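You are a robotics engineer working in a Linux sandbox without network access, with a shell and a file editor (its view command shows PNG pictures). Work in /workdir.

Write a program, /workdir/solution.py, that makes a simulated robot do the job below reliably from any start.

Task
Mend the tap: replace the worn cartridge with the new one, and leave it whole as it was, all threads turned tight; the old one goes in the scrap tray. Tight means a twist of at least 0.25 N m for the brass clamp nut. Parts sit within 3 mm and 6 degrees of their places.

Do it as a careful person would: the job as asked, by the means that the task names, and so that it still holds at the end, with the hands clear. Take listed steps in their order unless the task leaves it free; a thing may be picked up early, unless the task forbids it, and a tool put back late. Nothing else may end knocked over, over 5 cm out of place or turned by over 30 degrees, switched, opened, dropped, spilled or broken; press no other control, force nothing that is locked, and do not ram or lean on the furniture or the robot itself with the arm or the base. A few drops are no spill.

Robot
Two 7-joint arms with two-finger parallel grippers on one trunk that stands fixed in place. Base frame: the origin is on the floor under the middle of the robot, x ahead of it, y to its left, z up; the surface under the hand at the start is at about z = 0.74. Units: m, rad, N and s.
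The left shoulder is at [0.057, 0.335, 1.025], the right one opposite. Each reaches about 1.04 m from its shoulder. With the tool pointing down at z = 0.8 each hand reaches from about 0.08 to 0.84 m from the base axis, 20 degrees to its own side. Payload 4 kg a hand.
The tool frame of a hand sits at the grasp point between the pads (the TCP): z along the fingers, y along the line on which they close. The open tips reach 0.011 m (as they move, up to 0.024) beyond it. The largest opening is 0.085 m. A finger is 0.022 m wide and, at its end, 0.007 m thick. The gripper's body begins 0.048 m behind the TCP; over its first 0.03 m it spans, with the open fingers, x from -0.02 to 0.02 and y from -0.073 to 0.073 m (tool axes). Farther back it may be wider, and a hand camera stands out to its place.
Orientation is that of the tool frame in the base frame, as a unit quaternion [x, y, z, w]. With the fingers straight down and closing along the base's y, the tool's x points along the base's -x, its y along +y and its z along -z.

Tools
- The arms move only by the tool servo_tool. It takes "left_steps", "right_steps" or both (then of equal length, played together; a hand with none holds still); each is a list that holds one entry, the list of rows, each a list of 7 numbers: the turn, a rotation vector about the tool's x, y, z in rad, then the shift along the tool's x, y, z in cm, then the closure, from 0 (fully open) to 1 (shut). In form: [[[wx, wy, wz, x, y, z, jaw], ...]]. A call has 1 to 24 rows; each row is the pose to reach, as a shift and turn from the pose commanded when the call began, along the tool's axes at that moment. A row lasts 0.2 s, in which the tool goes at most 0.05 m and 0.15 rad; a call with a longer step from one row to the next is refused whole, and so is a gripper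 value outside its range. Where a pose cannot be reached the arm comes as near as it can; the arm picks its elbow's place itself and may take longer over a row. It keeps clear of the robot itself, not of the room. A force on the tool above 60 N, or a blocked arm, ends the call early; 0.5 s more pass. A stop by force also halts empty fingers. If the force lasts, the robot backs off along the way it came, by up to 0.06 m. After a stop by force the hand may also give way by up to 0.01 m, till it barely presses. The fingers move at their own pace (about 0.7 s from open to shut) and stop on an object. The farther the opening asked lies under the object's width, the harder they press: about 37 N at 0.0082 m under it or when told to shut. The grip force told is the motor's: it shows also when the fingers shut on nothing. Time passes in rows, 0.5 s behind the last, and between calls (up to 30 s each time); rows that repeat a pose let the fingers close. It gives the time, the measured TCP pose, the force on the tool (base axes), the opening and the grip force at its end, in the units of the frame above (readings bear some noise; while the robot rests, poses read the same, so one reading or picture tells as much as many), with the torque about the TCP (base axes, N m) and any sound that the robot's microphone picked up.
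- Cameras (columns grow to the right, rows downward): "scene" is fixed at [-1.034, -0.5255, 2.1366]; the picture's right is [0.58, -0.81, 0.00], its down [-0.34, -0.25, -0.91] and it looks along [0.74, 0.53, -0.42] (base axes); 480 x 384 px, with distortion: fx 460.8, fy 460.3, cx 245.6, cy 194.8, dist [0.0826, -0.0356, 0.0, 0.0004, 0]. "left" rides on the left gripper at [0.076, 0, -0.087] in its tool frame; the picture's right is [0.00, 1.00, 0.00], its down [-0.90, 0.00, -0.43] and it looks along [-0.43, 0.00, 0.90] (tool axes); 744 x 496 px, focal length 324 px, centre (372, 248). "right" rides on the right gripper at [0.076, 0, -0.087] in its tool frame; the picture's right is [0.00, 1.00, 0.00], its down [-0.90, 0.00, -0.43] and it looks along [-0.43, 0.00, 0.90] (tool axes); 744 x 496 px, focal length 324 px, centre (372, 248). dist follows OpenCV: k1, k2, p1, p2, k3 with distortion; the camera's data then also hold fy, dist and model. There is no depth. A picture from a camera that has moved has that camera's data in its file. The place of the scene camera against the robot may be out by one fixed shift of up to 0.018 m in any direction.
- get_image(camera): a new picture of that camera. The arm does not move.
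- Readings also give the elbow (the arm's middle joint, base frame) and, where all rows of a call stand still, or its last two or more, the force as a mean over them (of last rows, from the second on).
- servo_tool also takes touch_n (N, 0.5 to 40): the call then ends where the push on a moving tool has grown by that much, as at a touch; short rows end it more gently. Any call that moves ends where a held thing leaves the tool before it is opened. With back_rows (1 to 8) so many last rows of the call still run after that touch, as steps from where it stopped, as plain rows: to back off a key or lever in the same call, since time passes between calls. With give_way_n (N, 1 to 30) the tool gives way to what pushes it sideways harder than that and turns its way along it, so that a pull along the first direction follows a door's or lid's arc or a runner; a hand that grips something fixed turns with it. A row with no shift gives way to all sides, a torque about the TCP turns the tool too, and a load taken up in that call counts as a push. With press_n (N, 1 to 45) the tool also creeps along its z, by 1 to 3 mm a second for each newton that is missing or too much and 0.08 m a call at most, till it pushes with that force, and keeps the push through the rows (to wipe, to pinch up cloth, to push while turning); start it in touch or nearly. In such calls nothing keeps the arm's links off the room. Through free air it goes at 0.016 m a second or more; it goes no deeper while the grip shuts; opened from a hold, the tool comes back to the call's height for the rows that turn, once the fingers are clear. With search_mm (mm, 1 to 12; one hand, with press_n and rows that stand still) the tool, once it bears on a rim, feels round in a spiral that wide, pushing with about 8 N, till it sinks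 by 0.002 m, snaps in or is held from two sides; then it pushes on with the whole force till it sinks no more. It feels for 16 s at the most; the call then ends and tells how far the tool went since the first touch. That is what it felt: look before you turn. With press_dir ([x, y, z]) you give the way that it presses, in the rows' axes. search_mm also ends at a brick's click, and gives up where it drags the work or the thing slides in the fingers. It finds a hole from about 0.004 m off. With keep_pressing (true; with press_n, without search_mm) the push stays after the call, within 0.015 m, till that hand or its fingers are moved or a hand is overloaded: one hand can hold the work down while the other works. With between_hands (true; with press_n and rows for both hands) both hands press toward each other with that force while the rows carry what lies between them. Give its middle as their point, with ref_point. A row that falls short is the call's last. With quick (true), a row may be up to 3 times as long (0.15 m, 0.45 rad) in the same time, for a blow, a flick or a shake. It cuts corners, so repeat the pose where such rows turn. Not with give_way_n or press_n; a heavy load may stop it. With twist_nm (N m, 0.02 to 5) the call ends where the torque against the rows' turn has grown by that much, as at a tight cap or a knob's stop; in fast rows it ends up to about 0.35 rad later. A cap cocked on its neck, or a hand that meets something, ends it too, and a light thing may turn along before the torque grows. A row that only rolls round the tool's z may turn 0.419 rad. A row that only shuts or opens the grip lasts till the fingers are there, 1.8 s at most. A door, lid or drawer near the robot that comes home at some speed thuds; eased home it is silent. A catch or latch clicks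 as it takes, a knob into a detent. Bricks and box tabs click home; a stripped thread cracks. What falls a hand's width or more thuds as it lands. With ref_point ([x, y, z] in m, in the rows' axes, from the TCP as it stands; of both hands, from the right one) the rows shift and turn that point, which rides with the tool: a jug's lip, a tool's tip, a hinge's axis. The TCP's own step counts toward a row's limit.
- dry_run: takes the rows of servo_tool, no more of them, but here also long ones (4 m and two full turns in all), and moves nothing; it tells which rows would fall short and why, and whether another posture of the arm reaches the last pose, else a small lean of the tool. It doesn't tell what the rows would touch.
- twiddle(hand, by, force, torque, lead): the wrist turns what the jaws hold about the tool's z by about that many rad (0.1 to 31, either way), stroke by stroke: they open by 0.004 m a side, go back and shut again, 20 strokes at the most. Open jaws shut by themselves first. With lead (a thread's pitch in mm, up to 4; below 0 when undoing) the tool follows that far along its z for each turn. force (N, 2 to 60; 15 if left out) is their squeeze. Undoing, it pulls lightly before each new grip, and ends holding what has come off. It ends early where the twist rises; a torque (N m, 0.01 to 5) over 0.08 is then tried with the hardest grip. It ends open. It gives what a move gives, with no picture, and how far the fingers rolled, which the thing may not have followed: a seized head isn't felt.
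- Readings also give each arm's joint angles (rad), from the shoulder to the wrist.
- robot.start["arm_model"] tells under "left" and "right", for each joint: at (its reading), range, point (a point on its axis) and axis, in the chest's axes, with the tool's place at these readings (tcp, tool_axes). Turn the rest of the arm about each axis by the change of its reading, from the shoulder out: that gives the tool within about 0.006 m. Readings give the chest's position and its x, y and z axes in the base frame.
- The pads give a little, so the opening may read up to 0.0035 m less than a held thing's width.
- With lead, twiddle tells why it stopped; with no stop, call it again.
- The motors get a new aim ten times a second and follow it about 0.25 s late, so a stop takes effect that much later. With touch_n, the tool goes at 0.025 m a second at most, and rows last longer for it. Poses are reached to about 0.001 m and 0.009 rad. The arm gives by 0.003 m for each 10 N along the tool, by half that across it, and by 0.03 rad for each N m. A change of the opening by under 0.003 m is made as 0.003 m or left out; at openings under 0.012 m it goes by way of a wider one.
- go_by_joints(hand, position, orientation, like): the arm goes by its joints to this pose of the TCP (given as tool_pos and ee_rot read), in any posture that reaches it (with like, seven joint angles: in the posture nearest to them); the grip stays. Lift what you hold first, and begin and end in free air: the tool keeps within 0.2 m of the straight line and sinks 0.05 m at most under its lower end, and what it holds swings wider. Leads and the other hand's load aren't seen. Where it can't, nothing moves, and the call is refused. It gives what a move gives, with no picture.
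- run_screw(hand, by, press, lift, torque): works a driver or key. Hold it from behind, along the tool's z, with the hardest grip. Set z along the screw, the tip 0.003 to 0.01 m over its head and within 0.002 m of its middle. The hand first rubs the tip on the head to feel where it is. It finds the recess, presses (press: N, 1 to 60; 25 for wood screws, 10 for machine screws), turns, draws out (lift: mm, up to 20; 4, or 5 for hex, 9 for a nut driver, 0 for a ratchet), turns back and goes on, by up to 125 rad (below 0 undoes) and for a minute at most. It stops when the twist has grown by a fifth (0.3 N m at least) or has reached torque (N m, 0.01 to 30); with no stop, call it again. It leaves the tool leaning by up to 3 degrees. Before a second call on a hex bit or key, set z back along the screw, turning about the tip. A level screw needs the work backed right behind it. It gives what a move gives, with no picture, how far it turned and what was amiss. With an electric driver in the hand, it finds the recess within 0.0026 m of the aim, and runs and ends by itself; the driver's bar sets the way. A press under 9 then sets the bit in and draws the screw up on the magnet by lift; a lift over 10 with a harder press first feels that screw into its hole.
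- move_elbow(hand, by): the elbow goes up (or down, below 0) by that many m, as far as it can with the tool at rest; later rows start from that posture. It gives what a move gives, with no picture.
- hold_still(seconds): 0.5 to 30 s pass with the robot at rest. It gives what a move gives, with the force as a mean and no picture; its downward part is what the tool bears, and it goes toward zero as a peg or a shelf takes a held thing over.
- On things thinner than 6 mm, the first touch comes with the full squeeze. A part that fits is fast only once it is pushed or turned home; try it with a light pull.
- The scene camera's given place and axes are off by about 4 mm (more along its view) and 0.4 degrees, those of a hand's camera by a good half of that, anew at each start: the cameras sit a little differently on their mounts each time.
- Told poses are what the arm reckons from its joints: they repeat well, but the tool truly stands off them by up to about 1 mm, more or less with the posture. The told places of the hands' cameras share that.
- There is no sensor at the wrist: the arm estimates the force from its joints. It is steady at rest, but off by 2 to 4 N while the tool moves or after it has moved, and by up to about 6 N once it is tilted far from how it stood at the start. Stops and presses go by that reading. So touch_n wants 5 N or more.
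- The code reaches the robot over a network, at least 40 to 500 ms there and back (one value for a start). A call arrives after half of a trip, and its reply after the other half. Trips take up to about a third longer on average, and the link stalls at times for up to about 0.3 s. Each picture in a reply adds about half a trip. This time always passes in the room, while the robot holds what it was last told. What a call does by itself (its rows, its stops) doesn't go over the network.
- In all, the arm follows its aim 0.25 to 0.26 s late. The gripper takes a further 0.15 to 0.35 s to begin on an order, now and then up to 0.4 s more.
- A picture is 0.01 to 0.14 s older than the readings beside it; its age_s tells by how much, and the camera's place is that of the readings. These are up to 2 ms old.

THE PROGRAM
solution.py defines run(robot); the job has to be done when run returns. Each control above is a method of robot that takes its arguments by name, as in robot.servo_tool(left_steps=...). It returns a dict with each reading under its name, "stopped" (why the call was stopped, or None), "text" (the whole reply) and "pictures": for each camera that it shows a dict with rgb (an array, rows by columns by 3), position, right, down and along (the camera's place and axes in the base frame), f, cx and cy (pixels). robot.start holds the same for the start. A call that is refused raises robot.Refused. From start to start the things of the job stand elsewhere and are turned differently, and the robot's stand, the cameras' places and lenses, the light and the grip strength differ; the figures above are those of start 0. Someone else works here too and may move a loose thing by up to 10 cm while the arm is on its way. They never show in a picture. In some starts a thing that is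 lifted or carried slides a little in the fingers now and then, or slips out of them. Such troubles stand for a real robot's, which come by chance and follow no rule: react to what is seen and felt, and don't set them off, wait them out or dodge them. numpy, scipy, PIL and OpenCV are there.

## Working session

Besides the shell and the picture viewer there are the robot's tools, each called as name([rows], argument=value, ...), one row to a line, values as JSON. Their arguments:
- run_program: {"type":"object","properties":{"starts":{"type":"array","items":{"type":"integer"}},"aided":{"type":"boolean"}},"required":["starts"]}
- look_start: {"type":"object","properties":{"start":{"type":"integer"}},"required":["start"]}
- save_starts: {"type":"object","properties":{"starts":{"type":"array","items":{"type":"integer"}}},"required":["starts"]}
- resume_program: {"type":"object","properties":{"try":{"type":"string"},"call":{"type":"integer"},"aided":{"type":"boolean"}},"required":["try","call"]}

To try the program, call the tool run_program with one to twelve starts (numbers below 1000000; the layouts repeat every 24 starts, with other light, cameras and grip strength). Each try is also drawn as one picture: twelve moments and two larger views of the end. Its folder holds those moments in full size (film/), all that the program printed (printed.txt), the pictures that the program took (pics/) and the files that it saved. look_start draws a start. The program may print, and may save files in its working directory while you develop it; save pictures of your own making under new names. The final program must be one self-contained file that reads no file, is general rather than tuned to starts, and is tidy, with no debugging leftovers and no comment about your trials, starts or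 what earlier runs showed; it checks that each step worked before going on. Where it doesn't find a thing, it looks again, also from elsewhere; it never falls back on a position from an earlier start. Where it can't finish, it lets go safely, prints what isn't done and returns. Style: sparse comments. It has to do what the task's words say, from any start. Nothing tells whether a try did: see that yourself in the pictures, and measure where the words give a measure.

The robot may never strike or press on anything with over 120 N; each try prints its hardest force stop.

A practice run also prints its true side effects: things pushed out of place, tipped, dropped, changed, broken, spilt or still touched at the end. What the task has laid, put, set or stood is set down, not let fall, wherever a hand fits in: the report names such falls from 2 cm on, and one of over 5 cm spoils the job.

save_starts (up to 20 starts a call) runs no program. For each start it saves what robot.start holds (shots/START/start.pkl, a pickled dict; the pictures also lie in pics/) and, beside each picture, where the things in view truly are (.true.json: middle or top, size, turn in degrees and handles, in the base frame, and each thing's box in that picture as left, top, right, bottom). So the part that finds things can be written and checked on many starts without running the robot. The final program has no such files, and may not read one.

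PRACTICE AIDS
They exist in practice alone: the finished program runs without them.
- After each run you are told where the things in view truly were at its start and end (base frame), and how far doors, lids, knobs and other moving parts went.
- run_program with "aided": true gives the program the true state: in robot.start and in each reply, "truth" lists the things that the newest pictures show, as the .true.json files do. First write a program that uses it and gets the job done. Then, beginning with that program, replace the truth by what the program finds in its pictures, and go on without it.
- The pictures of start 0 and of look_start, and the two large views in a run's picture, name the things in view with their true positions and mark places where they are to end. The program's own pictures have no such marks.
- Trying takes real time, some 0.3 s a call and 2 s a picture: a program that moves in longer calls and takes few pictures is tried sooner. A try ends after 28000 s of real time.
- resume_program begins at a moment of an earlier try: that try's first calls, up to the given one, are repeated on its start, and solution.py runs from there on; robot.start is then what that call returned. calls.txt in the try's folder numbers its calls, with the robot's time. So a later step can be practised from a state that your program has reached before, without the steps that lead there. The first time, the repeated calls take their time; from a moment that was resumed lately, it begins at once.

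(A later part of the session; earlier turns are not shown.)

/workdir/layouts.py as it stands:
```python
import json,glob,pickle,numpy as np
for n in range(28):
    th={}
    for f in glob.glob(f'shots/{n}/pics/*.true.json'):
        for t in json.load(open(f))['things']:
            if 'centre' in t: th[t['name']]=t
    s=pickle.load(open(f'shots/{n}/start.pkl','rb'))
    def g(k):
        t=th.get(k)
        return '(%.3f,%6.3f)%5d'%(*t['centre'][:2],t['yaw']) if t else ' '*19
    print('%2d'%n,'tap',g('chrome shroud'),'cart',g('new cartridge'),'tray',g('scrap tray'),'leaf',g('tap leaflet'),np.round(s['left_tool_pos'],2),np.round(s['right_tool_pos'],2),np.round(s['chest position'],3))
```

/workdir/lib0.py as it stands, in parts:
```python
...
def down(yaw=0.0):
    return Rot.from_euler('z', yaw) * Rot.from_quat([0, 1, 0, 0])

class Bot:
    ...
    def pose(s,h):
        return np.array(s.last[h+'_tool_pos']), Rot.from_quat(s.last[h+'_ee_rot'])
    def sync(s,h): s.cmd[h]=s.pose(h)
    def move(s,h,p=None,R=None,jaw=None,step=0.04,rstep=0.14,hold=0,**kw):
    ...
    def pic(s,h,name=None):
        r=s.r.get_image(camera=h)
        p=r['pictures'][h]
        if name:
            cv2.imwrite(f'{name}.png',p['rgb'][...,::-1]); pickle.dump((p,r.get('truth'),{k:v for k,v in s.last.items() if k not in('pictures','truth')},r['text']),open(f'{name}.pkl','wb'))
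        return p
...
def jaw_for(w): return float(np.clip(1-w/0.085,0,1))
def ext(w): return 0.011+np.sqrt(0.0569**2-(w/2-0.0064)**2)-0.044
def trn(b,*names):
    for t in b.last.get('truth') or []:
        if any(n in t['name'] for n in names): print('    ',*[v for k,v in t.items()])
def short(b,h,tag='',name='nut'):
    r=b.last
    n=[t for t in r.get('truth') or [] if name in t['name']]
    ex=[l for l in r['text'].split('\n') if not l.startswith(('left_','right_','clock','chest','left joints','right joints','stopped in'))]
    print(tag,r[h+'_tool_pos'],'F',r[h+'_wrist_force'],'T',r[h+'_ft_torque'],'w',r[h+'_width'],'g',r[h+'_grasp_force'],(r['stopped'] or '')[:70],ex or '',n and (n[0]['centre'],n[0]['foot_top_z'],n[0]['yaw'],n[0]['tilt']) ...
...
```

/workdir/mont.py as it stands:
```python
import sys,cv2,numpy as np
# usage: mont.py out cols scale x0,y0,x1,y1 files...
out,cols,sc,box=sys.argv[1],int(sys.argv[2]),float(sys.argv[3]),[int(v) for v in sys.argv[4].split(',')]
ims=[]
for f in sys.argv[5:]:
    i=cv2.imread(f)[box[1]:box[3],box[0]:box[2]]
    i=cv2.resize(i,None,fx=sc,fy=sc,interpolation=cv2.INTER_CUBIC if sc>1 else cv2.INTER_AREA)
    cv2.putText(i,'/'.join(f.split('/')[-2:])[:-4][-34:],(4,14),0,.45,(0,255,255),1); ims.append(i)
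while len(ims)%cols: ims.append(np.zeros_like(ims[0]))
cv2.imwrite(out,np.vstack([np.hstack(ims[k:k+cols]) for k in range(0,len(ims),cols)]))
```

```bash
cd /workdir; cut -c1-220 runs/025_start1/printed.txt | head -40
```

```text
[0.6499 0.2006 0.9412]
over (0.002, 0) 0 [0.6513, 0.2003, 0.9415] F [-0.7, 0.4, -1.6] T [-0.02, -0.09, 0.02] w 0.044 g 38.8   ([0.647, 0.2, 0.945], [0.939, 0.95], -90.0, 0)
  1 [0.6521, 0.2004, 0.9333] F [-0.3, 0.2, -0.7] T [0.12, -0.02, 0.09] w 0.044 g 39.0   ([0.647, 0.2, 0.936], [0.931, 0.942], -90.0, 0)
  2 [0.6515, 0.2001, 0.9302] F [-1.5, -0.2, 1.5] T [-0.02, 0.12, 0.05] w 0.044 g 38.9   ([0.646, 0.2, 0.933], [0.928, 0.939], -90.0, 0)
  3 [0.6507, 0.2004, 0.9244] F [-4.5, 1.0, -0.1] T [0.07, -0.3, -0.04] w 0.044 g 39.4   ([0.646, 0.2, 0.928], [0.922, 0.933], -90.0, 0)
  4 [0.6508, 0.2003, 0.9219] F [-6.8, 0.3, 2.6] T [0.06, -0.23, 0.01] w 0.044 g 38.4   ([0.646, 0.2, 0.925], [0.919, 0.93], -90.0, 0)
  5 [0.6506, 0.2004, 0.9181] F [-6.2, 0.2, 2.3] T [0.04, -0.1, 0.05] w 0.044 g 38.9   ([0.646, 0.2, 0.921], [0.915, 0.927], -90.0, 0)
  6 [0.6506, 0.2004, 0.9181] F [-7.3, 0.2, 7.8] T [0.05, -0.06, 0.05] w 0.044 g 39.0   ([0.646, 0.2, 0.921], [0.915, 0.926], -90.0, 0)
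over (0, 0.002) 0 [0.6495, 0.2025, 0.9422] F [1.8, -1.0, -0.9] T [0.13, 0.23, 0.03] w 0.044 g 38.3   ([0.644, 0.202, 0.945], [0.94, 0.951], -90.0, 0)
  1 [0.6496, 0.2028, 0.9333] F [1.4, 0.3, 0.6] T [-0.04, 0.18, 0.02] w 0.044 g 38.6   ([0.645, 0.202, 0.936], [0.931, 0.942], -90.0, 0)
  2 [0.6498, 0.2015, 0.9308] F [-0.3, -1.8, 3.9] T [-0.13, -0.09, 0.06] w 0.044 g 39.1   ([0.645, 0.201, 0.934], [0.928, 0.939], -90.0, 0)
  3 [0.65, 0.2009, 0.9248] F [0.8, -4.4, 1.1] T [0.04, 0.08, 0.07] w 0.044 g 38.8   ([0.645, 0.2, 0.928], [0.922, 0.933], -90.0, 0)
  4 [0.6498, 0.2006, 0.922] F [0.4, -4.5, 3.5] T [0.06, 0.12, 0.15] w 0.044 g 38.7   ([0.645, 0.2, 0.925], [0.919, 0.931], -90.0, 0)
  5 [0.6498, 0.2005, 0.9178] F [0.1, -3.6, 3.1] T [-0.04, -0.04, 0.15] w 0.044 g 39.0   ([0.645, 0.2, 0.921], [0.915, 0.927], -90.0, 0)
  6 [0.6498, 0.2005, 0.9177] F [-1.1, -3.7, 8.6] T [-0.02, 0.01, 0.16] w 0.044 g 38.4   ([0.645, 0.2, 0.921], [0.915, 0.926], -90.0, 0)
over (0, 0) 6 [0.6494, 0.2006, 0.9413] F [-1.0, 0.9, -0.1] T [0.06, -0.14, 0.0] w 0.0435 g 38.7   ([0.644, 0.2, 0.944], [0.939, 0.95], -84.0, 0)
  1 [0.649, 0.2004, 0.9329] F [0.1, -1.2, -0.8] T [0.38, -0.01, 0.06] w 0.0435 g 38.8   ([0.644, 0.199, 0.936], [0.93, 0.941], -84.0, 0)
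  2 [0.6498, 0.2006, 0.9302] F [1.7, -0.8, 2.1] T [0.34, -0.03, 0.05] w 0.0435 g 38.5   ([0.645, 0.2, 0.933], [0.928, 0.939], -84.0, 0)
  3 [0.6501, 0.2007, 0.9298] F [1.5, 0.4, 7.5] T [0.36, 0.05, -0.01] w 0.044 g 38.5   ([0.645, 0.2, 0.933], [0.927, 0.938], -84.0, 0)
over (0, 0) 0 [0.6496, 0.201, 0.9408] F [0.2, 0.1, -1.1] T [0.1, 0.13, -0.09] w 0.0435 g 38.4   ([0.644, 0.2, 0.944], [0.939, 0.95], -90.0, 0)
  1 [0.6496, 0.2009, 0.9332] F [-0.6, -0.3, -0.3] T [0.21, -0.11, -0.01] w 0.0435 g 38.7   ([0.644, 0.2, 0.936], [0.931, 0.942], -90.0, 0)
  2 [0.6497, 0.2008, 0.9298] F [1.1, -1.0, -0.2] T [0.24, 0.08, -0.01] w 0.0435 g 39.3   ([0.645, 0.2, 0.933], [0.927, 0.938], -90.0, 0)
  3 [0.6499, 0.2006, 0.9253] F [-0.4, -0.8, -0.2] T [0.23, -0.04, 0.02] w 0.0435 g 38.6   ([0.645, 0.2, 0.929], [0.923, 0.934], -90.0, 0)
  4 [0.6499, 0.2006, 0.9221] F [0.8, -2.4, 2.2] T [0.2, -0.08, 0.04] w 0.0435 g 39.2   ([0.645, 0.2, 0.925], [0.919, 0.931], -90.0, 0)
  5 [0.6499, 0.2004, 0.9179] F [0.0, -1.2, 2.1] T [0.33, -0.02, 0.06] w 0.0435 g 38.8   ([0.645, 0.2, 0.921], [0.915, 0.927], -90.0, 0)
  6 [0.6501, 0.2004, 0.9178] F [-0.4, -1.1, 8.5] T [0.34, 0.08, 0.06] w 0.0435 g 38.9   ([0.645, 0.2, 0.921], [0.915, 0.926], -90.0, 0)
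  7 [0.65, 0.2004, 0.9177] F [-0.1, -2.2, 13.9] T [0.37, 0.17, 0.08] w 0.044 g 38.9   ([0.645, 0.2, 0.921], [0.915, 0.926], -90.0, 0)
  8 [0.6501, 0.2004, 0.9177] F [-1.0, -2.2, 19.8] T [0.38, 0.26, 0.07] w 0.044 g 38.7   ([0.645, 0.2, 0.921], [0.915, 0.926], -90.0, 0)
  9 [0.6502, 0.2004, 0.9176] F [-0.3, -1.6, 25.3] T [0.41, 0.26, 0.07] w 0.044 g 38.5   ([0.645, 0.2, 0.921], [0.915, 0.926], -90.0, 0)
  10 [0.6503, 0.2004, 0.9175] F [-2.0, -1.5, 31.1] T [0.4, 0.27, 0.09] w 0.0435 g 39.1   ([0.645, 0.2, 0.921], [0.915, 0.926], -90.0, 0)
  11 [0.6505, 0.2005, 0.9163] F [-4.1, -1.2, 35.1] T [0.32, 0.19, 0.07] w 0.0435 g 38.1   ([0.646, 0.2, 0.921], [0.915, 0.926], -89.0, 0)
  12 [0.6505, 0.2003, 0.9107] F [-3.2, -0.1, 31.8] T [0.21, 0.4, -0.06] w 0.0435 g 39.5  ['heard: snap'] ([0.645, 0.2, 0.92], [0.914, 0.925], -89.0, 0)
  13 [0.6505, 0.2003, 0.9107] F [-4.4, -0.1, 38.2] T [0.22, 0.47, -0.05] w 0.0435 g 38.8   ([0.645, 0.2, 0.92], [0.914, 0.925], -89.0, 0)
     chrome shroud [0.645, 0.2, 0.87] [0.054, 0.054, 0.04] -88.0 0 [0.85, 0.89]
     tap lever [0.606, 0.199, 0.908] [0.044, 0.123, 0.035] -89.0 0 [0.89, 0.926]
pull 0 [0.6507, 0.2004, 0.913] F [3.8, 0.4, 0.4] T [-0.02, -0.22, -0.05] w 0.0435 g 39.0   ([0.645, 0.2, 0.922], [0.917, 0.928], -88.0, 0)
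pull 1 [0.6505, 0.2004, 0.9121] F [4.7, -0.9, -0.8] T [0.14, -0.09, 0.02] w 0.0435 g 38.8   ([0.645, 0.2, 0.921], [0.915, 0.927], -88.0, 0)
pull 2 [0.6505, 0.2004, 0.9122] F [5.1, -0.8, -2.2] T [0.13, -0.12, 0.02] w 0.0435 g 39.1   ([0.645, 0.2, 0.921], [0.916, 0.927], -88.0, 0)
pull 3 [0.6506, 0.2003, 0.9129] F [5.6, -0.4, -3.0] T [0.07, -0.08, 0.03] w 0.0435 g 38.7   ([0.645, 0.2, 0.922], [0.917, 0.928], -88.0, 0)
pull 4 [0.6507, 0.2002, 0.9155] F [5.1, -0.5, -2.6] T [0.04, -0.09, 0.03] w 0.0435 g 38.6   ([0.645, 0.2, 0.924], [0.919, 0.93], -88.0, 0)
```

```bash
cd /workdir; grep -h -o "heard: [a-z ,]*" runs/*/printed.txt | sort | uniq -c; grep "heard" runs/*/printed.txt | cut -c1-260; cat runs/019_start1/printed.txt | cut -c1-200 | tail -32
```

```text
      3 heard: pop
      1 heard: snap
runs/005_start1/printed.txt:      ['heard: pop']
runs/006_start1/printed.txt:      ['heard: pop']
runs/007_start1/printed.txt:      ['heard: pop']
runs/025_start1/printed.txt:  12 [0.6505, 0.2003, 0.9107] F [-3.2, -0.1, 31.8] T [0.21, 0.4, -0.06] w 0.0435 g 39.5  ['heard: snap'] ([0.645, 0.2, 0.92], [0.914, 0.925], -89.0, 0)
  4 [0.6461, 0.2004, 0.9353] F [-1.8, 2.5, 0.6] T [-0.06, 0.22, 0.27] w 0.0088 g 39.4   ([0.646, 0.2, 0.892], [0.855, 0.928], -90.0, 0)
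over (0, 0.002) [0.6447, 0.201, 0.952] F [0.3, 0.1, 0.6] T [0.14, 0.16, 0.12] w 0.0088 g 38.8   ([0.645, 0.2, 0.908], [0.872, 0.945], -90.0, 0)
  1 [0.6446, 0.2011, 0.9479] F [0.9, 0.3, 0.5] T [0.1, 0.15, 0.18] w 0.0088 g 38.8   ([0.644, 0.2, 0.904], [0.868, 0.941], -90.0, 0)
  2 [0.6447, 0.2013, 0.944] F [0.7, -0.6, 0.9] T [0.15, 0.22, 0.19] w 0.0088 g 38.9   ([0.645, 0.2, 0.9], [0.864, 0.937], -90.0, 0)
  3 [0.6448, 0.2015, 0.9401] F [-0.3, -0.3, 1.3] T [0.16, 0.1, 0.21] w 0.0088 g 38.7   ([0.645, 0.2, 0.896], [0.86, 0.933], -90.0, 0)
  4 [0.6449, 0.2015, 0.9361] F [1.3, 0.3, 0.3] T [0.09, 0.28, 0.14] w 0.0088 g 38.9   ([0.645, 0.2, 0.893], [0.856, 0.929], -90.0, 0)
over (-0.001, 0) [0.6436, 0.2005, 0.9519] F [1.0, -0.4, -0.8] T [0.12, 0.36, 0.11] w 0.0088 g 38.7   ([0.644, 0.199, 0.908], [0.872, 0.945], -90.0, 0)
  1 [0.6439, 0.2008, 0.9481] F [1.3, -0.6, 0.2] T [0.18, 0.33, 0.18] w 0.0088 g 38.8   ([0.644, 0.2, 0.904], [0.868, 0.941], -90.0, 0)
  2 [0.6436, 0.2007, 0.9437] F [1.4, -0.3, -0.1] T [0.21, 0.25, 0.17] w 0.0088 g 38.8   ([0.643, 0.199, 0.9], [0.864, 0.937], -90.0, 0)
  3 [0.644, 0.2005, 0.94] F [3.4, 0.4, 0.4] T [0.26, 0.01, 0.14] w 0.0088 g 38.3   ([0.644, 0.2, 0.896], [0.86, 0.933], -90.0, 0)
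  4 [0.6442, 0.2004, 0.9362] F [2.8, 0.6, 2.0] T [0.18, -0.07, 0.13] w 0.0088 g 38.8   ([0.644, 0.2, 0.893], [0.856, 0.929], -90.0, 0)
over (0, -0.001) [0.6447, 0.1997, 0.9519] F [0.8, -0.1, -0.4] T [0.08, 0.07, 0.01] w 0.0088 g 38.5   ([0.645, 0.199, 0.908], [0.872, 0.945], -90.0, 0)
  1 [0.6444, 0.1999, 0.9474] F [0.1, -0.5, -0.1] T [0.2, -0.02, -0.01] w 0.0088 g 38.4   ([0.645, 0.199, 0.904], [0.867, 0.94], -90.0, 0)
  2 [0.6448, 0.1999, 0.9436] F [0.4, 0.3, 0.6] T [0.11, -0.01, -0.09] w 0.0088 g 39.0   ([0.645, 0.199, 0.9], [0.863, 0.937], -90.0, 0)
  3 [0.6448, 0.2001, 0.9396] F [1.3, -0.1, 0.7] T [0.23, 0.1, 0.0] w 0.0088 g 39.0   ([0.645, 0.199, 0.896], [0.859, 0.932], -90.0, 0)
  4 [0.6452, 0.1999, 0.9357] F [1.6, 0.0, 1.3] T [0.2, 0.17, 0.03] w 0.0088 g 38.9   ([0.645, 0.199, 0.892], [0.855, 0.929], -90.0, 0)
over (0, 0) [0.6446, 0.2004, 0.952] F [-0.3, 0.4, -0.5] T [0.18, -0.12, 0.06] w 0.0088 g 38.6   ([0.644, 0.199, 0.908], [0.872, 0.945], -90.0, 0)
  1 [0.6448, 0.2009, 0.948] F [-0.6, -0.5, -0.7] T [0.27, -0.16, 0.12] w 0.0088 g 39.2   ([0.645, 0.2, 0.905], [0.868, 0.941], -90.0, 0)
  2 [0.6449, 0.201, 0.9441] F [-1.2, -0.4, -0.8] T [0.24, -0.18, 0.09] w 0.0088 g 38.4   ([0.645, 0.2, 0.901], [0.864, 0.937], -90.0, 0)
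  3 [0.6448, 0.201, 0.9402] F [-0.8, -0.2, 0.2] T [0.23, -0.08, 0.08] w 0.0088 g 38.5   ([0.645, 0.2, 0.897], [0.86, 0.933], -90.0, 0)
  4 [0.645, 0.2007, 0.9362] F [1.0, 0.5, 0.6] T [0.14, 0.2, 0.1] w 0.0088 g 39.0   ([0.645, 0.2, 0.893], [0.856, 0.929], -90.0, 0)
  5 [0.6453, 0.2009, 0.9357] F [0.0, 0.7, 5.8] T [0.19, 0.24, 0.1] w 0.0088 g 38.4   ([0.645, 0.2, 0.892], [0.855, 0.928], -90.0, 0)
  6 [0.6456, 0.201, 0.9349] F [-0.7, 0.6, 10.6] T [0.21, 0.23, 0.12] w 0.0088 g 39.0   ([0.645, 0.2, 0.891], [0.855, 0.928], -90.0, 0)
  7 [0.6453, 0.201, 0.9311] F [0.3, -1.4, 10.5] T [0.49, 0.35, 0.09] w 0.0088 g 39.1   ([0.645, 0.2, 0.888], [0.851, 0.924], -90.0, 0)
  8 [0.6452, 0.2009, 0.9304] F [-1.2, -1.5, 16.0] T [0.42, 0.39, 0.13] w 0.0088 g 38.8   ([0.645, 0.2, 0.887], [0.85, 0.923], -90.0, 0)
  9 [0.6452, 0.201, 0.9267] F [-0.6, -0.1, 15.6] T [0.38, 0.31, 0.15] w 0.0088 g 38.3   ([0.645, 0.2, 0.883], [0.846, 0.92], -90.0, 0)
  10 [0.6451, 0.201, 0.9227] F [-1.6, -1.4, 16.9] T [0.54, 0.26, 0.14] w 0.0088 g 39.0   ([0.645, 0.2, 0.879], [0.842, 0.916], -90.0, 0)
  11 [0.6451, 0.201, 0.9189] F [-0.3, -0.2, 16.1] T [0.39, 0.37, 0.15] w 0.0088 g 38.9   ([0.645, 0.2, 0.875], [0.839, 0.912], -90.0, 0)
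  12 [0.6452, 0.2008, 0.9144] F [-0.4, -0.4, 16.4] T [0.29, 0.64, 0.19] w 0.0088 g 38.7   ([0.645, 0.2, 0.871], [0.834, 0.907], -90.0, 0)
  13 [0.6453, 0.2008, 0.9142] F [-1.3, -0.4, 22.1] T [0.31, 0.79, 0.19] w 0.0088 g 39.2   ([0.646, 0.2, 0.871], [0.834, 0.907], -90.0, 0)
open [0.6454, 0.2007, 0.9141] F [1.7, -0.6, 1.0] T [0.31, 0.48, 0.19] w 0.0301 g 0.1   ([0.646, 0.2, 0.871], [0.834, 0.907], -90.0, 0)
up [0.6453, 0.1997, 0.9601] F [-0.8, 1.1, -0.8] T [-0.03, -0.06, 0.03] w 0.0301 g 0.1   ([0.646, 0.2, 0.871], [0.834, 0.907], -90.0, 0)
```

```bash
cd /workdir; python mont.py v/a.png 3 2 250,130,500,400 runs/024_start1/a0.png runs/024_start1/a1.png runs/024_start1/a2.png runs/024_start1/a4.png runs/024_start1/a5.png runs/025_start1/a4.png; grep -n "" runs/024_start1/calls.txt | sed -n '425,440p' | cut -c1-100
```

```text
425:425 637.3 s servo_tool
426:426 639.1 s servo_tool
427:427 640.9 s servo_tool
428:428 642.7 s servo_tool
429:429 644.5 s servo_tool
430:430 646.1 s servo_tool
431:431 646.2 s get_image
432:432 647.5 s servo_tool
433:433 649.1 s servo_tool
434:434 650.6 s servo_tool
435:435 650.7 s get_image
436:436 652.9 s servo_tool
437:437 654.3 s servo_tool
438:438 654.4 s get_image
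439:439 656.3 s servo_tool
440:440 657.6 s servo_tool
```

View /workdir/v/a.png

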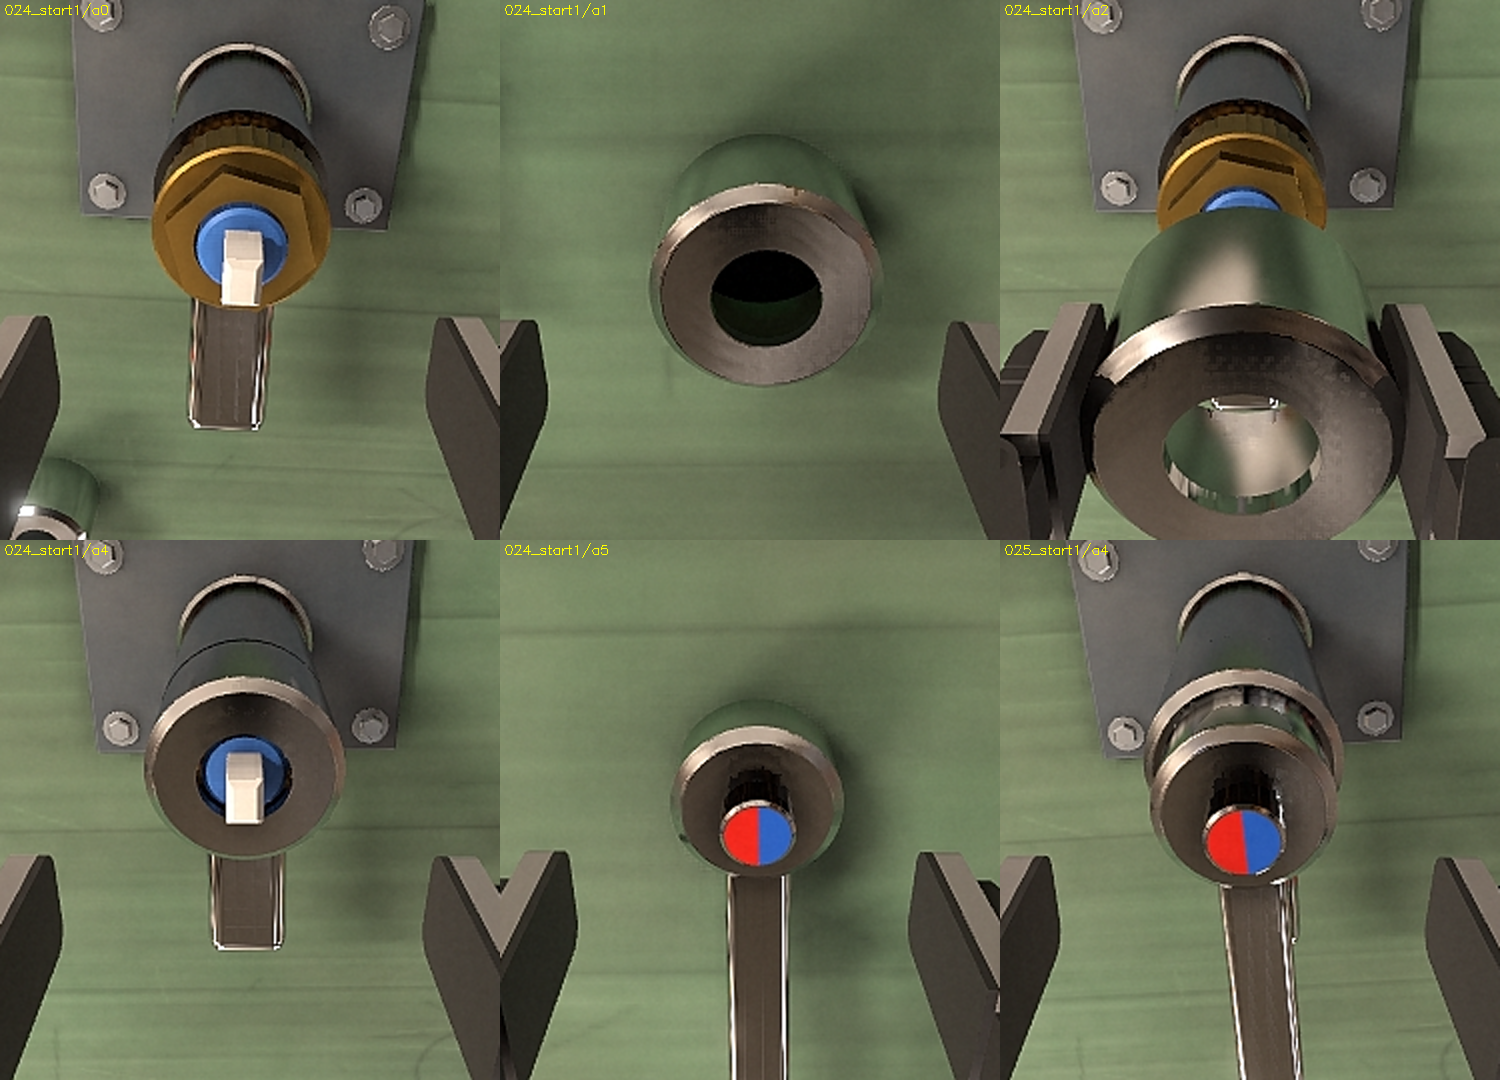

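```bash
cd /workdir; cat lib0.py > solution.py; cat >> solution.py <<'EOF'

def run(robot):
    b=Bot(robot); h='left'; b.jaw[h]=jaw_for(0.07)
    T=np.array([0.645,0.2,0]); R=down(np.pi)
    def goto(p,**k):
        b.sync(h); b.move(h,p,R,**k); b.sync(h); b.move(h,p,R)
    def press(z,name):
        b.move(h,T+[0,0,z-0.006],touch_n=6); short(b,h,'touch',name)
        z0=b.pose(h)[0][2]
        for k in range(1,12):
            b.move(h,T+[0,0,z0-0.003-0.003*k],step=0.003,hold=2); short(b,h,f'  {k}',name)
            if b.last[h+'_wrist_force'][2]>48 or 'snap' in b.last['text']: break
        b.move(h,T+[0,0,0.955],step=0.01); short(b,h,'up',name)
    goto(T+[0,0,0.93],jaw=jaw_for(0.030))
    press(0.89+ext(0.03),'shroud')
    P=np.array([0.501,0.40,0])
    goto(P+[0,0,0.96],jaw=jaw_for(0.065)); goto(P+[0,0,0.82])
    b.move(h,P+[0,0,0.766],step=0.01); b.move(h,jaw=jaw_for(0.03)); short(b,h,'grip','button')
    b.move(h,P+[0,0,0.955],step=0.02); goto(T+[0,0,0.955]); short(b,h,'over','button')
    b.move(h,T+[0,0,0.91],touch_n=10); short(b,h,'in','button')
    z0=b.pose(h)[0][2]
    for k in range(1,5):
        b.move(h,T+[0,0,z0-0.003-0.003*k],step=0.003,hold=2); short(b,h,f'  {k}','button')
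        if 'snap' in b.last['text']: break
    b.move(h,T+[0,0,b.pose(h)[0][2]]); b.move(h,jaw=jaw_for(0.06)); short(b,h,'open','button')
    b.move(h,T+[0,0,0.955]); b.move(h,jaw=jaw_for(0.023)); b.pic(h,'a0')
    press(0.914+ext(0.023),'button'); trn(b,'lever','shroud')
    b.move(h,jaw=jaw_for(0.06)); b.move(h,T+[0,0,0.916],step=0.01); b.move(h,jaw=jaw_for(0.03))
    for k in range(0,4):
        b.move(h,T+[0,0,0.916+0.0015*k],hold=2); short(b,h,f'pull {k}','button')
    b.move(h,T+[0,0,0.916],hold=2)
    b.move(h,jaw=jaw_for(0.07)); b.move(h,T+[0,0,0.96],step=0.02); b.pic(h,'a4'); trn(b,'lever','shroud','button')
EOF
```

```text
(no output)
```

resume_program(try="024_start1", call=435, aided=true)

```text
start 1: the program ran to its end; ended at 717 s after 47 calls; force stops 0; side effects: none; picture: runs/026_start1/film.png
truly, at the start (base frame, m): new cartridge middle [0.434, 0.189, 0.777], turned 77.0 degrees; chrome shroud middle [0.645, 0.2, 0.87], turned -90.0 degrees; tap lever middle [0.606, 0.2, 0.908], turned -90.0 degrees; hot and cold button middle [0.645, 0.2, 0.92], turned -90.0 degrees; scrap tray top [0.518, -0.04, 0.744], turned -171.0 degrees; scrap tray middle [0.518, -0.04, 0.754], turned -171.0 degrees
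truly, at the end (base frame, m): chrome shroud middle [0.645, 0.2, 0.87], turned -90.0 degrees; tap lever middle [0.606, 0.199, 0.908], turned -89.0 degrees; hot and cold button middle [0.645, 0.2, 0.92], turned -89.0 degrees; worn cartridge middle [0.517, -0.042, 0.781], turned -89.0 degrees; scrap tray top [0.518, -0.04, 0.744], turned -171.0 degrees; tap leaflet middle [0.834, 0.407, 0.873], turned -78.0 degrees; scrap tray middle [0.518, -0.04, 0.754], turned -171.0 degrees
, 0.9167] F [1.8, 1.0, 15.3] T [0.25, 0.31, 0.12] w 0.044 g 38.5   ([0.645, 0.199, 0.921], [0.915, 0.926], -89.0, 1)
  3 [0.6459, 0.2005, 0.9166] F [0.7, 0.9, 19.8] T [0.27, 0.31, 0.12] w 0.044 g 39.6   ([0.645, 0.199, 0.921], [0.915, 0.926], -89.0, 1)
  4 [0.6459, 0.2005, 0.9165] F [0.0, 1.0, 22.7] T [0.24, 0.28, 0.12] w 0.044 g 38.4   ([0.645, 0.199, 0.921], [0.915, 0.926], -89.0, 1)
open [0.646, 0.2004, 0.9169] F [0.3, -0.8, 1.3] T [0.3, 0.21, 0.11] w 0.06 g 0.1   ([0.645, 0.2, 0.921], [0.915, 0.927], -89.0, 0)
touch [0.6436, 0.1997, 0.9386] F [-0.7, 0.5, 3.1] T [0.01, -0.09, 0.11] w 0.0227 g 0.0 stopped in row 1 (left hand): the force on the tool changed by as much  ([0.645, 0.199, 0.921], [0.915, 0.926], -89.0, 0)
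  1 [0.6445, 0.1999, 0.9384] F [-5.0, 0.6, 11.2] T [0.06, 0.06, 0.08] w 0.0227 g 0.3   ([0.646, 0.2, 0.921], [0.915, 0.926], -89.0, 0)
  2 [0.6445, 0.1999, 0.9383] F [-6.4, 0.6, 15.9] T [0.07, 0.1, 0.09] w 0.0227 g 0.0   ([0.646, 0.2, 0.921], [0.915, 0.926], -89.0, 0)
  3 [0.6445, 0.1999, 0.9382] F [-7.4, 0.5, 20.3] T [0.08, 0.14, 0.08] w 0.0232 g 1.2   ([0.646, 0.2, 0.921], [0.915, 0.926], -89.0, 0)
  4 [0.6444, 0.1999, 0.9381] F [-8.3, 0.6, 24.9] T [0.09, 0.21, 0.07] w 0.0232 g 1.9   ([0.646, 0.2, 0.921], [0.915, 0.926], -89.0, 0)
  5 [0.644, 0.2002, 0.937] F [-8.3, 0.2, 27.9] T [0.18, 0.2, 0.08] w 0.0237 g 2.5  ['heard: snap'] ([0.645, 0.2, 0.92], [0.914, 0.925], -89.0, 0)
up [0.6455, 0.1998, 0.955] F [0.4, -0.5, 0.1] T [0.33, 0.12, 0.06] w 0.0227 g 0.0   ([0.645, 0.2, 0.92], [0.914, 0.925], -89.0, 0)
     chrome shroud [0.645, 0.2, 0.87] [0.054, 0.054, 0.04] -90.0 0 [0.85, 0.89]
     tap lever [0.606, 0.199, 0.908] [0.044, 0.123, 0.035] -89.0 0 [0.89, 0.926]
pull 0 [0.6456, 0.201, 0.9158] F [-0.1, 2.9, 1.2] T [0.13, 0.05, 0.07] w 0.044 g 38.3   ([0.645, 0.2, 0.92], [0.914, 0.925], -89.0, 0)
pull 1 [0.6456, 0.201, 0.9158] F [-1.3, 3.1, -0.6] T [0.13, 0.0, 0.06] w 0.044 g 38.7   ([0.645, 0.2, 0.92], [0.914, 0.925], -89.0, 0)
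pull 2 [0.6456, 0.201, 0.9158] F [-0.6, 3.0, -3.7] T [0.11, -0.03, 0.06] w 0.044 g 39.0   ([0.645, 0.2, 0.92], [0.914, 0.925], -89.0, 0)
pull 3 [0.6456, 0.201, 0.9158] F [-0.3, 2.9, -5.1] T [0.11, -0.06, 0.06] w 0.044 g 39.3   ([0.645, 0.2, 0.92], [0.914, 0.925], -89.0, 0)
     chrome shroud [0.645, 0.2, 0.87] [0.054, 0.054, 0.04] -90.0 0 [0.85, 0.89]
     tap lever [0.606, 0.199, 0.908] [0.044, 0.123, 0.035] -89.0 0 [0.89, 0.926]
     hot and cold button [0.645, 0.2, 0.92] [0.018, 0.018, 0.011] -89.0 0 [0.914, 0.925]
```

```bash
cd /workdir; cut -c1-220 runs/026_start1/printed.txt | head -24
```

```text
touch [0.6454, 0.1999, 0.9139] F [1.1, -1.1, 2.3] T [0.2, 0.25, 0.17] w 0.0301 g 0.1 stopped in row 1 (left hand): the force on the tool changed by as much  ([0.645, 0.2, 0.871], [0.851, 0.891], -90.0, 0)
  1 [0.6452, 0.1999, 0.9138] F [1.3, -0.9, 10.4] T [0.28, 0.31, 0.16] w 0.0301 g 0.6   ([0.645, 0.2, 0.871], [0.851, 0.891], -90.0, 0)
  2 [0.6454, 0.1999, 0.9137] F [0.7, -0.8, 15.0] T [0.29, 0.36, 0.16] w 0.0301 g 0.9   ([0.645, 0.2, 0.871], [0.851, 0.891], -90.0, 0)
  3 [0.6458, 0.2, 0.9136] F [-0.2, -0.7, 19.4] T [0.3, 0.4, 0.17] w 0.0304 g 2.3   ([0.645, 0.2, 0.871], [0.851, 0.891], -90.0, 0)
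  4 [0.6459, 0.2001, 0.9136] F [-1.7, -0.5, 23.9] T [0.31, 0.46, 0.16] w 0.0304 g 2.4   ([0.646, 0.2, 0.871], [0.851, 0.891], -90.0, 0)
  5 [0.646, 0.2003, 0.9135] F [-3.0, -0.6, 28.4] T [0.32, 0.51, 0.17] w 0.0307 g 3.8   ([0.646, 0.2, 0.871], [0.851, 0.891], -90.0, 0)
  6 [0.6454, 0.2012, 0.9121] F [-4.1, 1.4, 30.4] T [0.36, 0.52, 0.14] w 0.032 g 5.4  ['heard: snap'] ([0.645, 0.2, 0.87], [0.85, 0.89], -90.0, 0)
up [0.6451, 0.1991, 0.9293] F [-0.5, 0.1, -1.2] T [0.09, -0.05, 0.04] w 0.0304 g 0.0 stopped in row 5 (left hand): the held thing left the tool; the comman  ([0.645, 0.2, 0.87], [0.85, 0.89], -90.0, 0)
grip [0.5007, 0.4001, 0.7658] F [0.0, 0.2, 1.2] T [-0.02, -0.01, 0.13] w 0.044 g 39.3   ([0.501, 0.4, 0.77], [0.764, 0.775], -90.0, 0)
over [0.6451, 0.1995, 0.956] F [1.0, 1.0, -0.8] T [-0.01, 0.13, -0.03] w 0.044 g 39.4   ([0.644, 0.198, 0.96], [0.954, 0.965], -89.0, 0)
in [0.646, 0.2005, 0.9169] F [1.2, 0.1, 2.4] T [0.22, 0.2, 0.12] w 0.044 g 38.7 stopped in row 2 (left hand): the force on the tool changed by as much  ([0.645, 0.199, 0.921], [0.915, 0.927], -89.0, 0)
  1 [0.6459, 0.2005, 0.9168] F [2.7, 1.1, 10.8] T [0.24, 0.27, 0.11] w 0.044 g 38.5   ([0.645, 0.199, 0.921], [0.915, 0.926], -89.0, 0)
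  2 [0.6459, 0.2005, 0.9167] F [1.8, 1.0, 15.3] T [0.25, 0.31, 0.12] w 0.044 g 38.5   ([0.645, 0.199, 0.921], [0.915, 0.926], -89.0, 1)
  3 [0.6459, 0.2005, 0.9166] F [0.7, 0.9, 19.8] T [0.27, 0.31, 0.12] w 0.044 g 39.6   ([0.645, 0.199, 0.921], [0.915, 0.926], -89.0, 1)
  4 [0.6459, 0.2005, 0.9165] F [0.0, 1.0, 22.7] T [0.24, 0.28, 0.12] w 0.044 g 38.4   ([0.645, 0.199, 0.921], [0.915, 0.926], -89.0, 1)
open [0.646, 0.2004, 0.9169] F [0.3, -0.8, 1.3] T [0.3, 0.21, 0.11] w 0.06 g 0.1   ([0.645, 0.2, 0.921], [0.915, 0.927], -89.0, 0)
touch [0.6436, 0.1997, 0.9386] F [-0.7, 0.5, 3.1] T [0.01, -0.09, 0.11] w 0.0227 g 0.0 stopped in row 1 (left hand): the force on the tool changed by as much  ([0.645, 0.199, 0.921], [0.915, 0.926], -89.0, 0)
  1 [0.6445, 0.1999, 0.9384] F [-5.0, 0.6, 11.2] T [0.06, 0.06, 0.08] w 0.0227 g 0.3   ([0.646, 0.2, 0.921], [0.915, 0.926], -89.0, 0)
  2 [0.6445, 0.1999, 0.9383] F [-6.4, 0.6, 15.9] T [0.07, 0.1, 0.09] w 0.0227 g 0.0   ([0.646, 0.2, 0.921], [0.915, 0.926], -89.0, 0)
  3 [0.6445, 0.1999, 0.9382] F [-7.4, 0.5, 20.3] T [0.08, 0.14, 0.08] w 0.0232 g 1.2   ([0.646, 0.2, 0.921], [0.915, 0.926], -89.0, 0)
  4 [0.6444, 0.1999, 0.9381] F [-8.3, 0.6, 24.9] T [0.09, 0.21, 0.07] w 0.0232 g 1.9   ([0.646, 0.2, 0.921], [0.915, 0.926], -89.0, 0)
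  5 [0.644, 0.2002, 0.937] F [-8.3, 0.2, 27.9] T [0.18, 0.2, 0.08] w 0.0237 g 2.5  ['heard: snap'] ([0.645, 0.2, 0.92], [0.914, 0.925], -89.0, 0)
up [0.6455, 0.1998, 0.955] F [0.4, -0.5, 0.1] T [0.33, 0.12, 0.06] w 0.0227 g 0.0   ([0.645, 0.2, 0.92], [0.914, 0.925], -89.0, 0)
     chrome shroud [0.645, 0.2, 0.87] [0.054, 0.054, 0.04] -90.0 0 [0.85, 0.89]
```

```bash
cd /workdir
python - <<'EOF'
import pickle,numpy as np
s=pickle.load(open('shots/0/start.pkl','rb'))
m=s['arm_model']
print(m.keys()); 
for side in('left','right'):
    print(side)
    for k,v in m[side].items():
        print(' ',k,v)
print([k for k in s.keys()])
EOF
mkdir -p src; python - <<'EOF'
import pickle,glob
p=pickle.load(open('runs/003_start2/leaf2.pkl','rb'))
print(p[1]); print(p[0]['position'],p[0]['right'],p[0]['down'],p[0]['along'])
EOF
```

```text
dict_keys(['left', 'right'])
left
  at [-0.5606, 0.25569, -1.12678, 1.4762, 0.23021, 1.55352, 2.58466]
  range [[-3.05433, 3.05433], [-2.19911, 2.19911], [-3.05433, 3.05433], [0.03491, 2.53073], [-3.05433, 3.05433], [-2.04204, 2.04204], [-3.05433, 3.05433]]
  point [[0.06, 0.33, -0.1284], [0.0571, 0.3346, 0.0], [0.0988, 0.3682, 0.2035], [0.1406, 0.3913, 0.4085], [0.3143, 0.2758, 0.4065], [0.4041, 0.2196, 0.4047], [0.404, 0.2194, 0.2373]]
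  axis [[0.0, 0.0, -1.0], [-0.5317, 0.8469, 0.0], [0.2142, 0.1345, 0.9675], [0.5115, 0.8283, -0.2284], [0.8486, -0.5287, -0.0167], [0.5288, 0.8488, -0.0002], [0.0003, -0.0005, -1.0]]
  slides [False, False, False, False, False, False, False]
  tcp [0.4041, 0.2193, 0.0952]
  tool_axes [[-1.0, 0.0002, -0.0004], [0.0002, 1.0, -0.0005], [0.0003, -0.0005, -1.0]]
right
  at [0.21677, 0.35709, -0.45239, 1.32645, 0.15359, 1.49226, 2.48517]
  range [[-3.05433, 3.05433], [-2.19911, 2.19911], [-3.05433, 3.05433], [0.03491, 2.53073], [-3.05433, 3.05433], [-2.04204, 2.04204], [-3.05433, 3.05433]]
  point [[0.06, -0.33, -0.1284], [0.0612, -0.3352, 0.0], [0.1344, -0.3257, 0.1971], [0.2024, -0.3048, 0.3952], [0.3633, -0.173, 0.3798], [0.4468, -0.1084, 0.3715], [0.4467, -0.1082, 0.204]]
  axis [[0.0, 0.0, 1.0], [-0.2151, 0.9766, 0.0], [-0.3414, -0.0752, -0.9369], [-0.5934, 0.7903, 0.1528], [-0.7899, -0.6083, 0.0785], [-0.6101, 0.7923, 0.0002], [0.0001, -0.0002, 1.0]]
  slides [False, False, False, False, False, False, False]
  tcp [0.4467, -0.1082, 0.062]
  tool_axes [[-1.0, 0.0002, 0.0001], [0.0002, 1.0, 0.0002], [-0.0001, 0.0002, -1.0]]
['stopped', 'text', 'clock', 'left_tool_pos', 'left_ee_rot', 'left_wrist_force', 'left_ft_torque', 'left_width', 'left_grasp_force', 'left_joint angles', 'left_elbow', 'right_tool_pos', 'right_ee_rot', 'right_wrist_force', 'right_ft_torque', 'right_width', 'right_grasp_force', 'right_joint angles', 'right_elbow', 'chest position', 'chest axes', 'pictures', 'arm_model']
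[{'name': 'new cartridge', 'centre': [0.48, -0.125, 0.777], 'size': [0.035, 0.035, 0.073], 'yaw': 8.0, 'tilt': 0, 'foot_top_z': [0.74, 0.813]}, {'name': 'chrome shroud', 'centre': [0.555, -0.1, 0.87], 'size': [0.054, 0.054, 0.04], 'yaw': 90.0, 'tilt': 0, 'foot_top_z': [0.85, 0.89]}, {'name': 'tap lever', 'centre': [0.594, -0.1, 0.908], 'size': [0.044, 0.123, 0.035], 'yaw': 90.0, 'tilt': 0, 'foot_top_z': [0.89, 0.926]}, {'name': 'hot and cold button', 'centre': [0.555, -0.1, 0.92], 'size': [0.018, 0.018, 0.011], 'yaw': 90.0, 'tilt': 0, 'foot_top_z': [0.914, 0.925]}, {'name': 'scrap tray', 'top': [0.49, 0.088, 0.744], 'size': [0.124, 0.094], 'yaw': 122.0}, {'name': 'tap leaflet', 'centre': [0.334, -0.265, 0.873], 'size': [0.42, 0.193, 0.265], 'yaw': 91.0, 'tilt': 0, 'foot_top_z': [0.74, 1.005]}, {'name': 'scrap tray', 'centre': [0.49, 0.088, 0.754], 'size': [0.13, 0.1, 0.028], 'yaw': 122.0, 'tilt': 0, 'foot_top_z': [0.74, 0.768]}]
[ 0.4554 -0.1718  1.1244] [-0.0065  0.9999 -0.0109] [ 0.9897  0.0048 -0.1435] [-0.1434 -0.0117 -0.9896]
```

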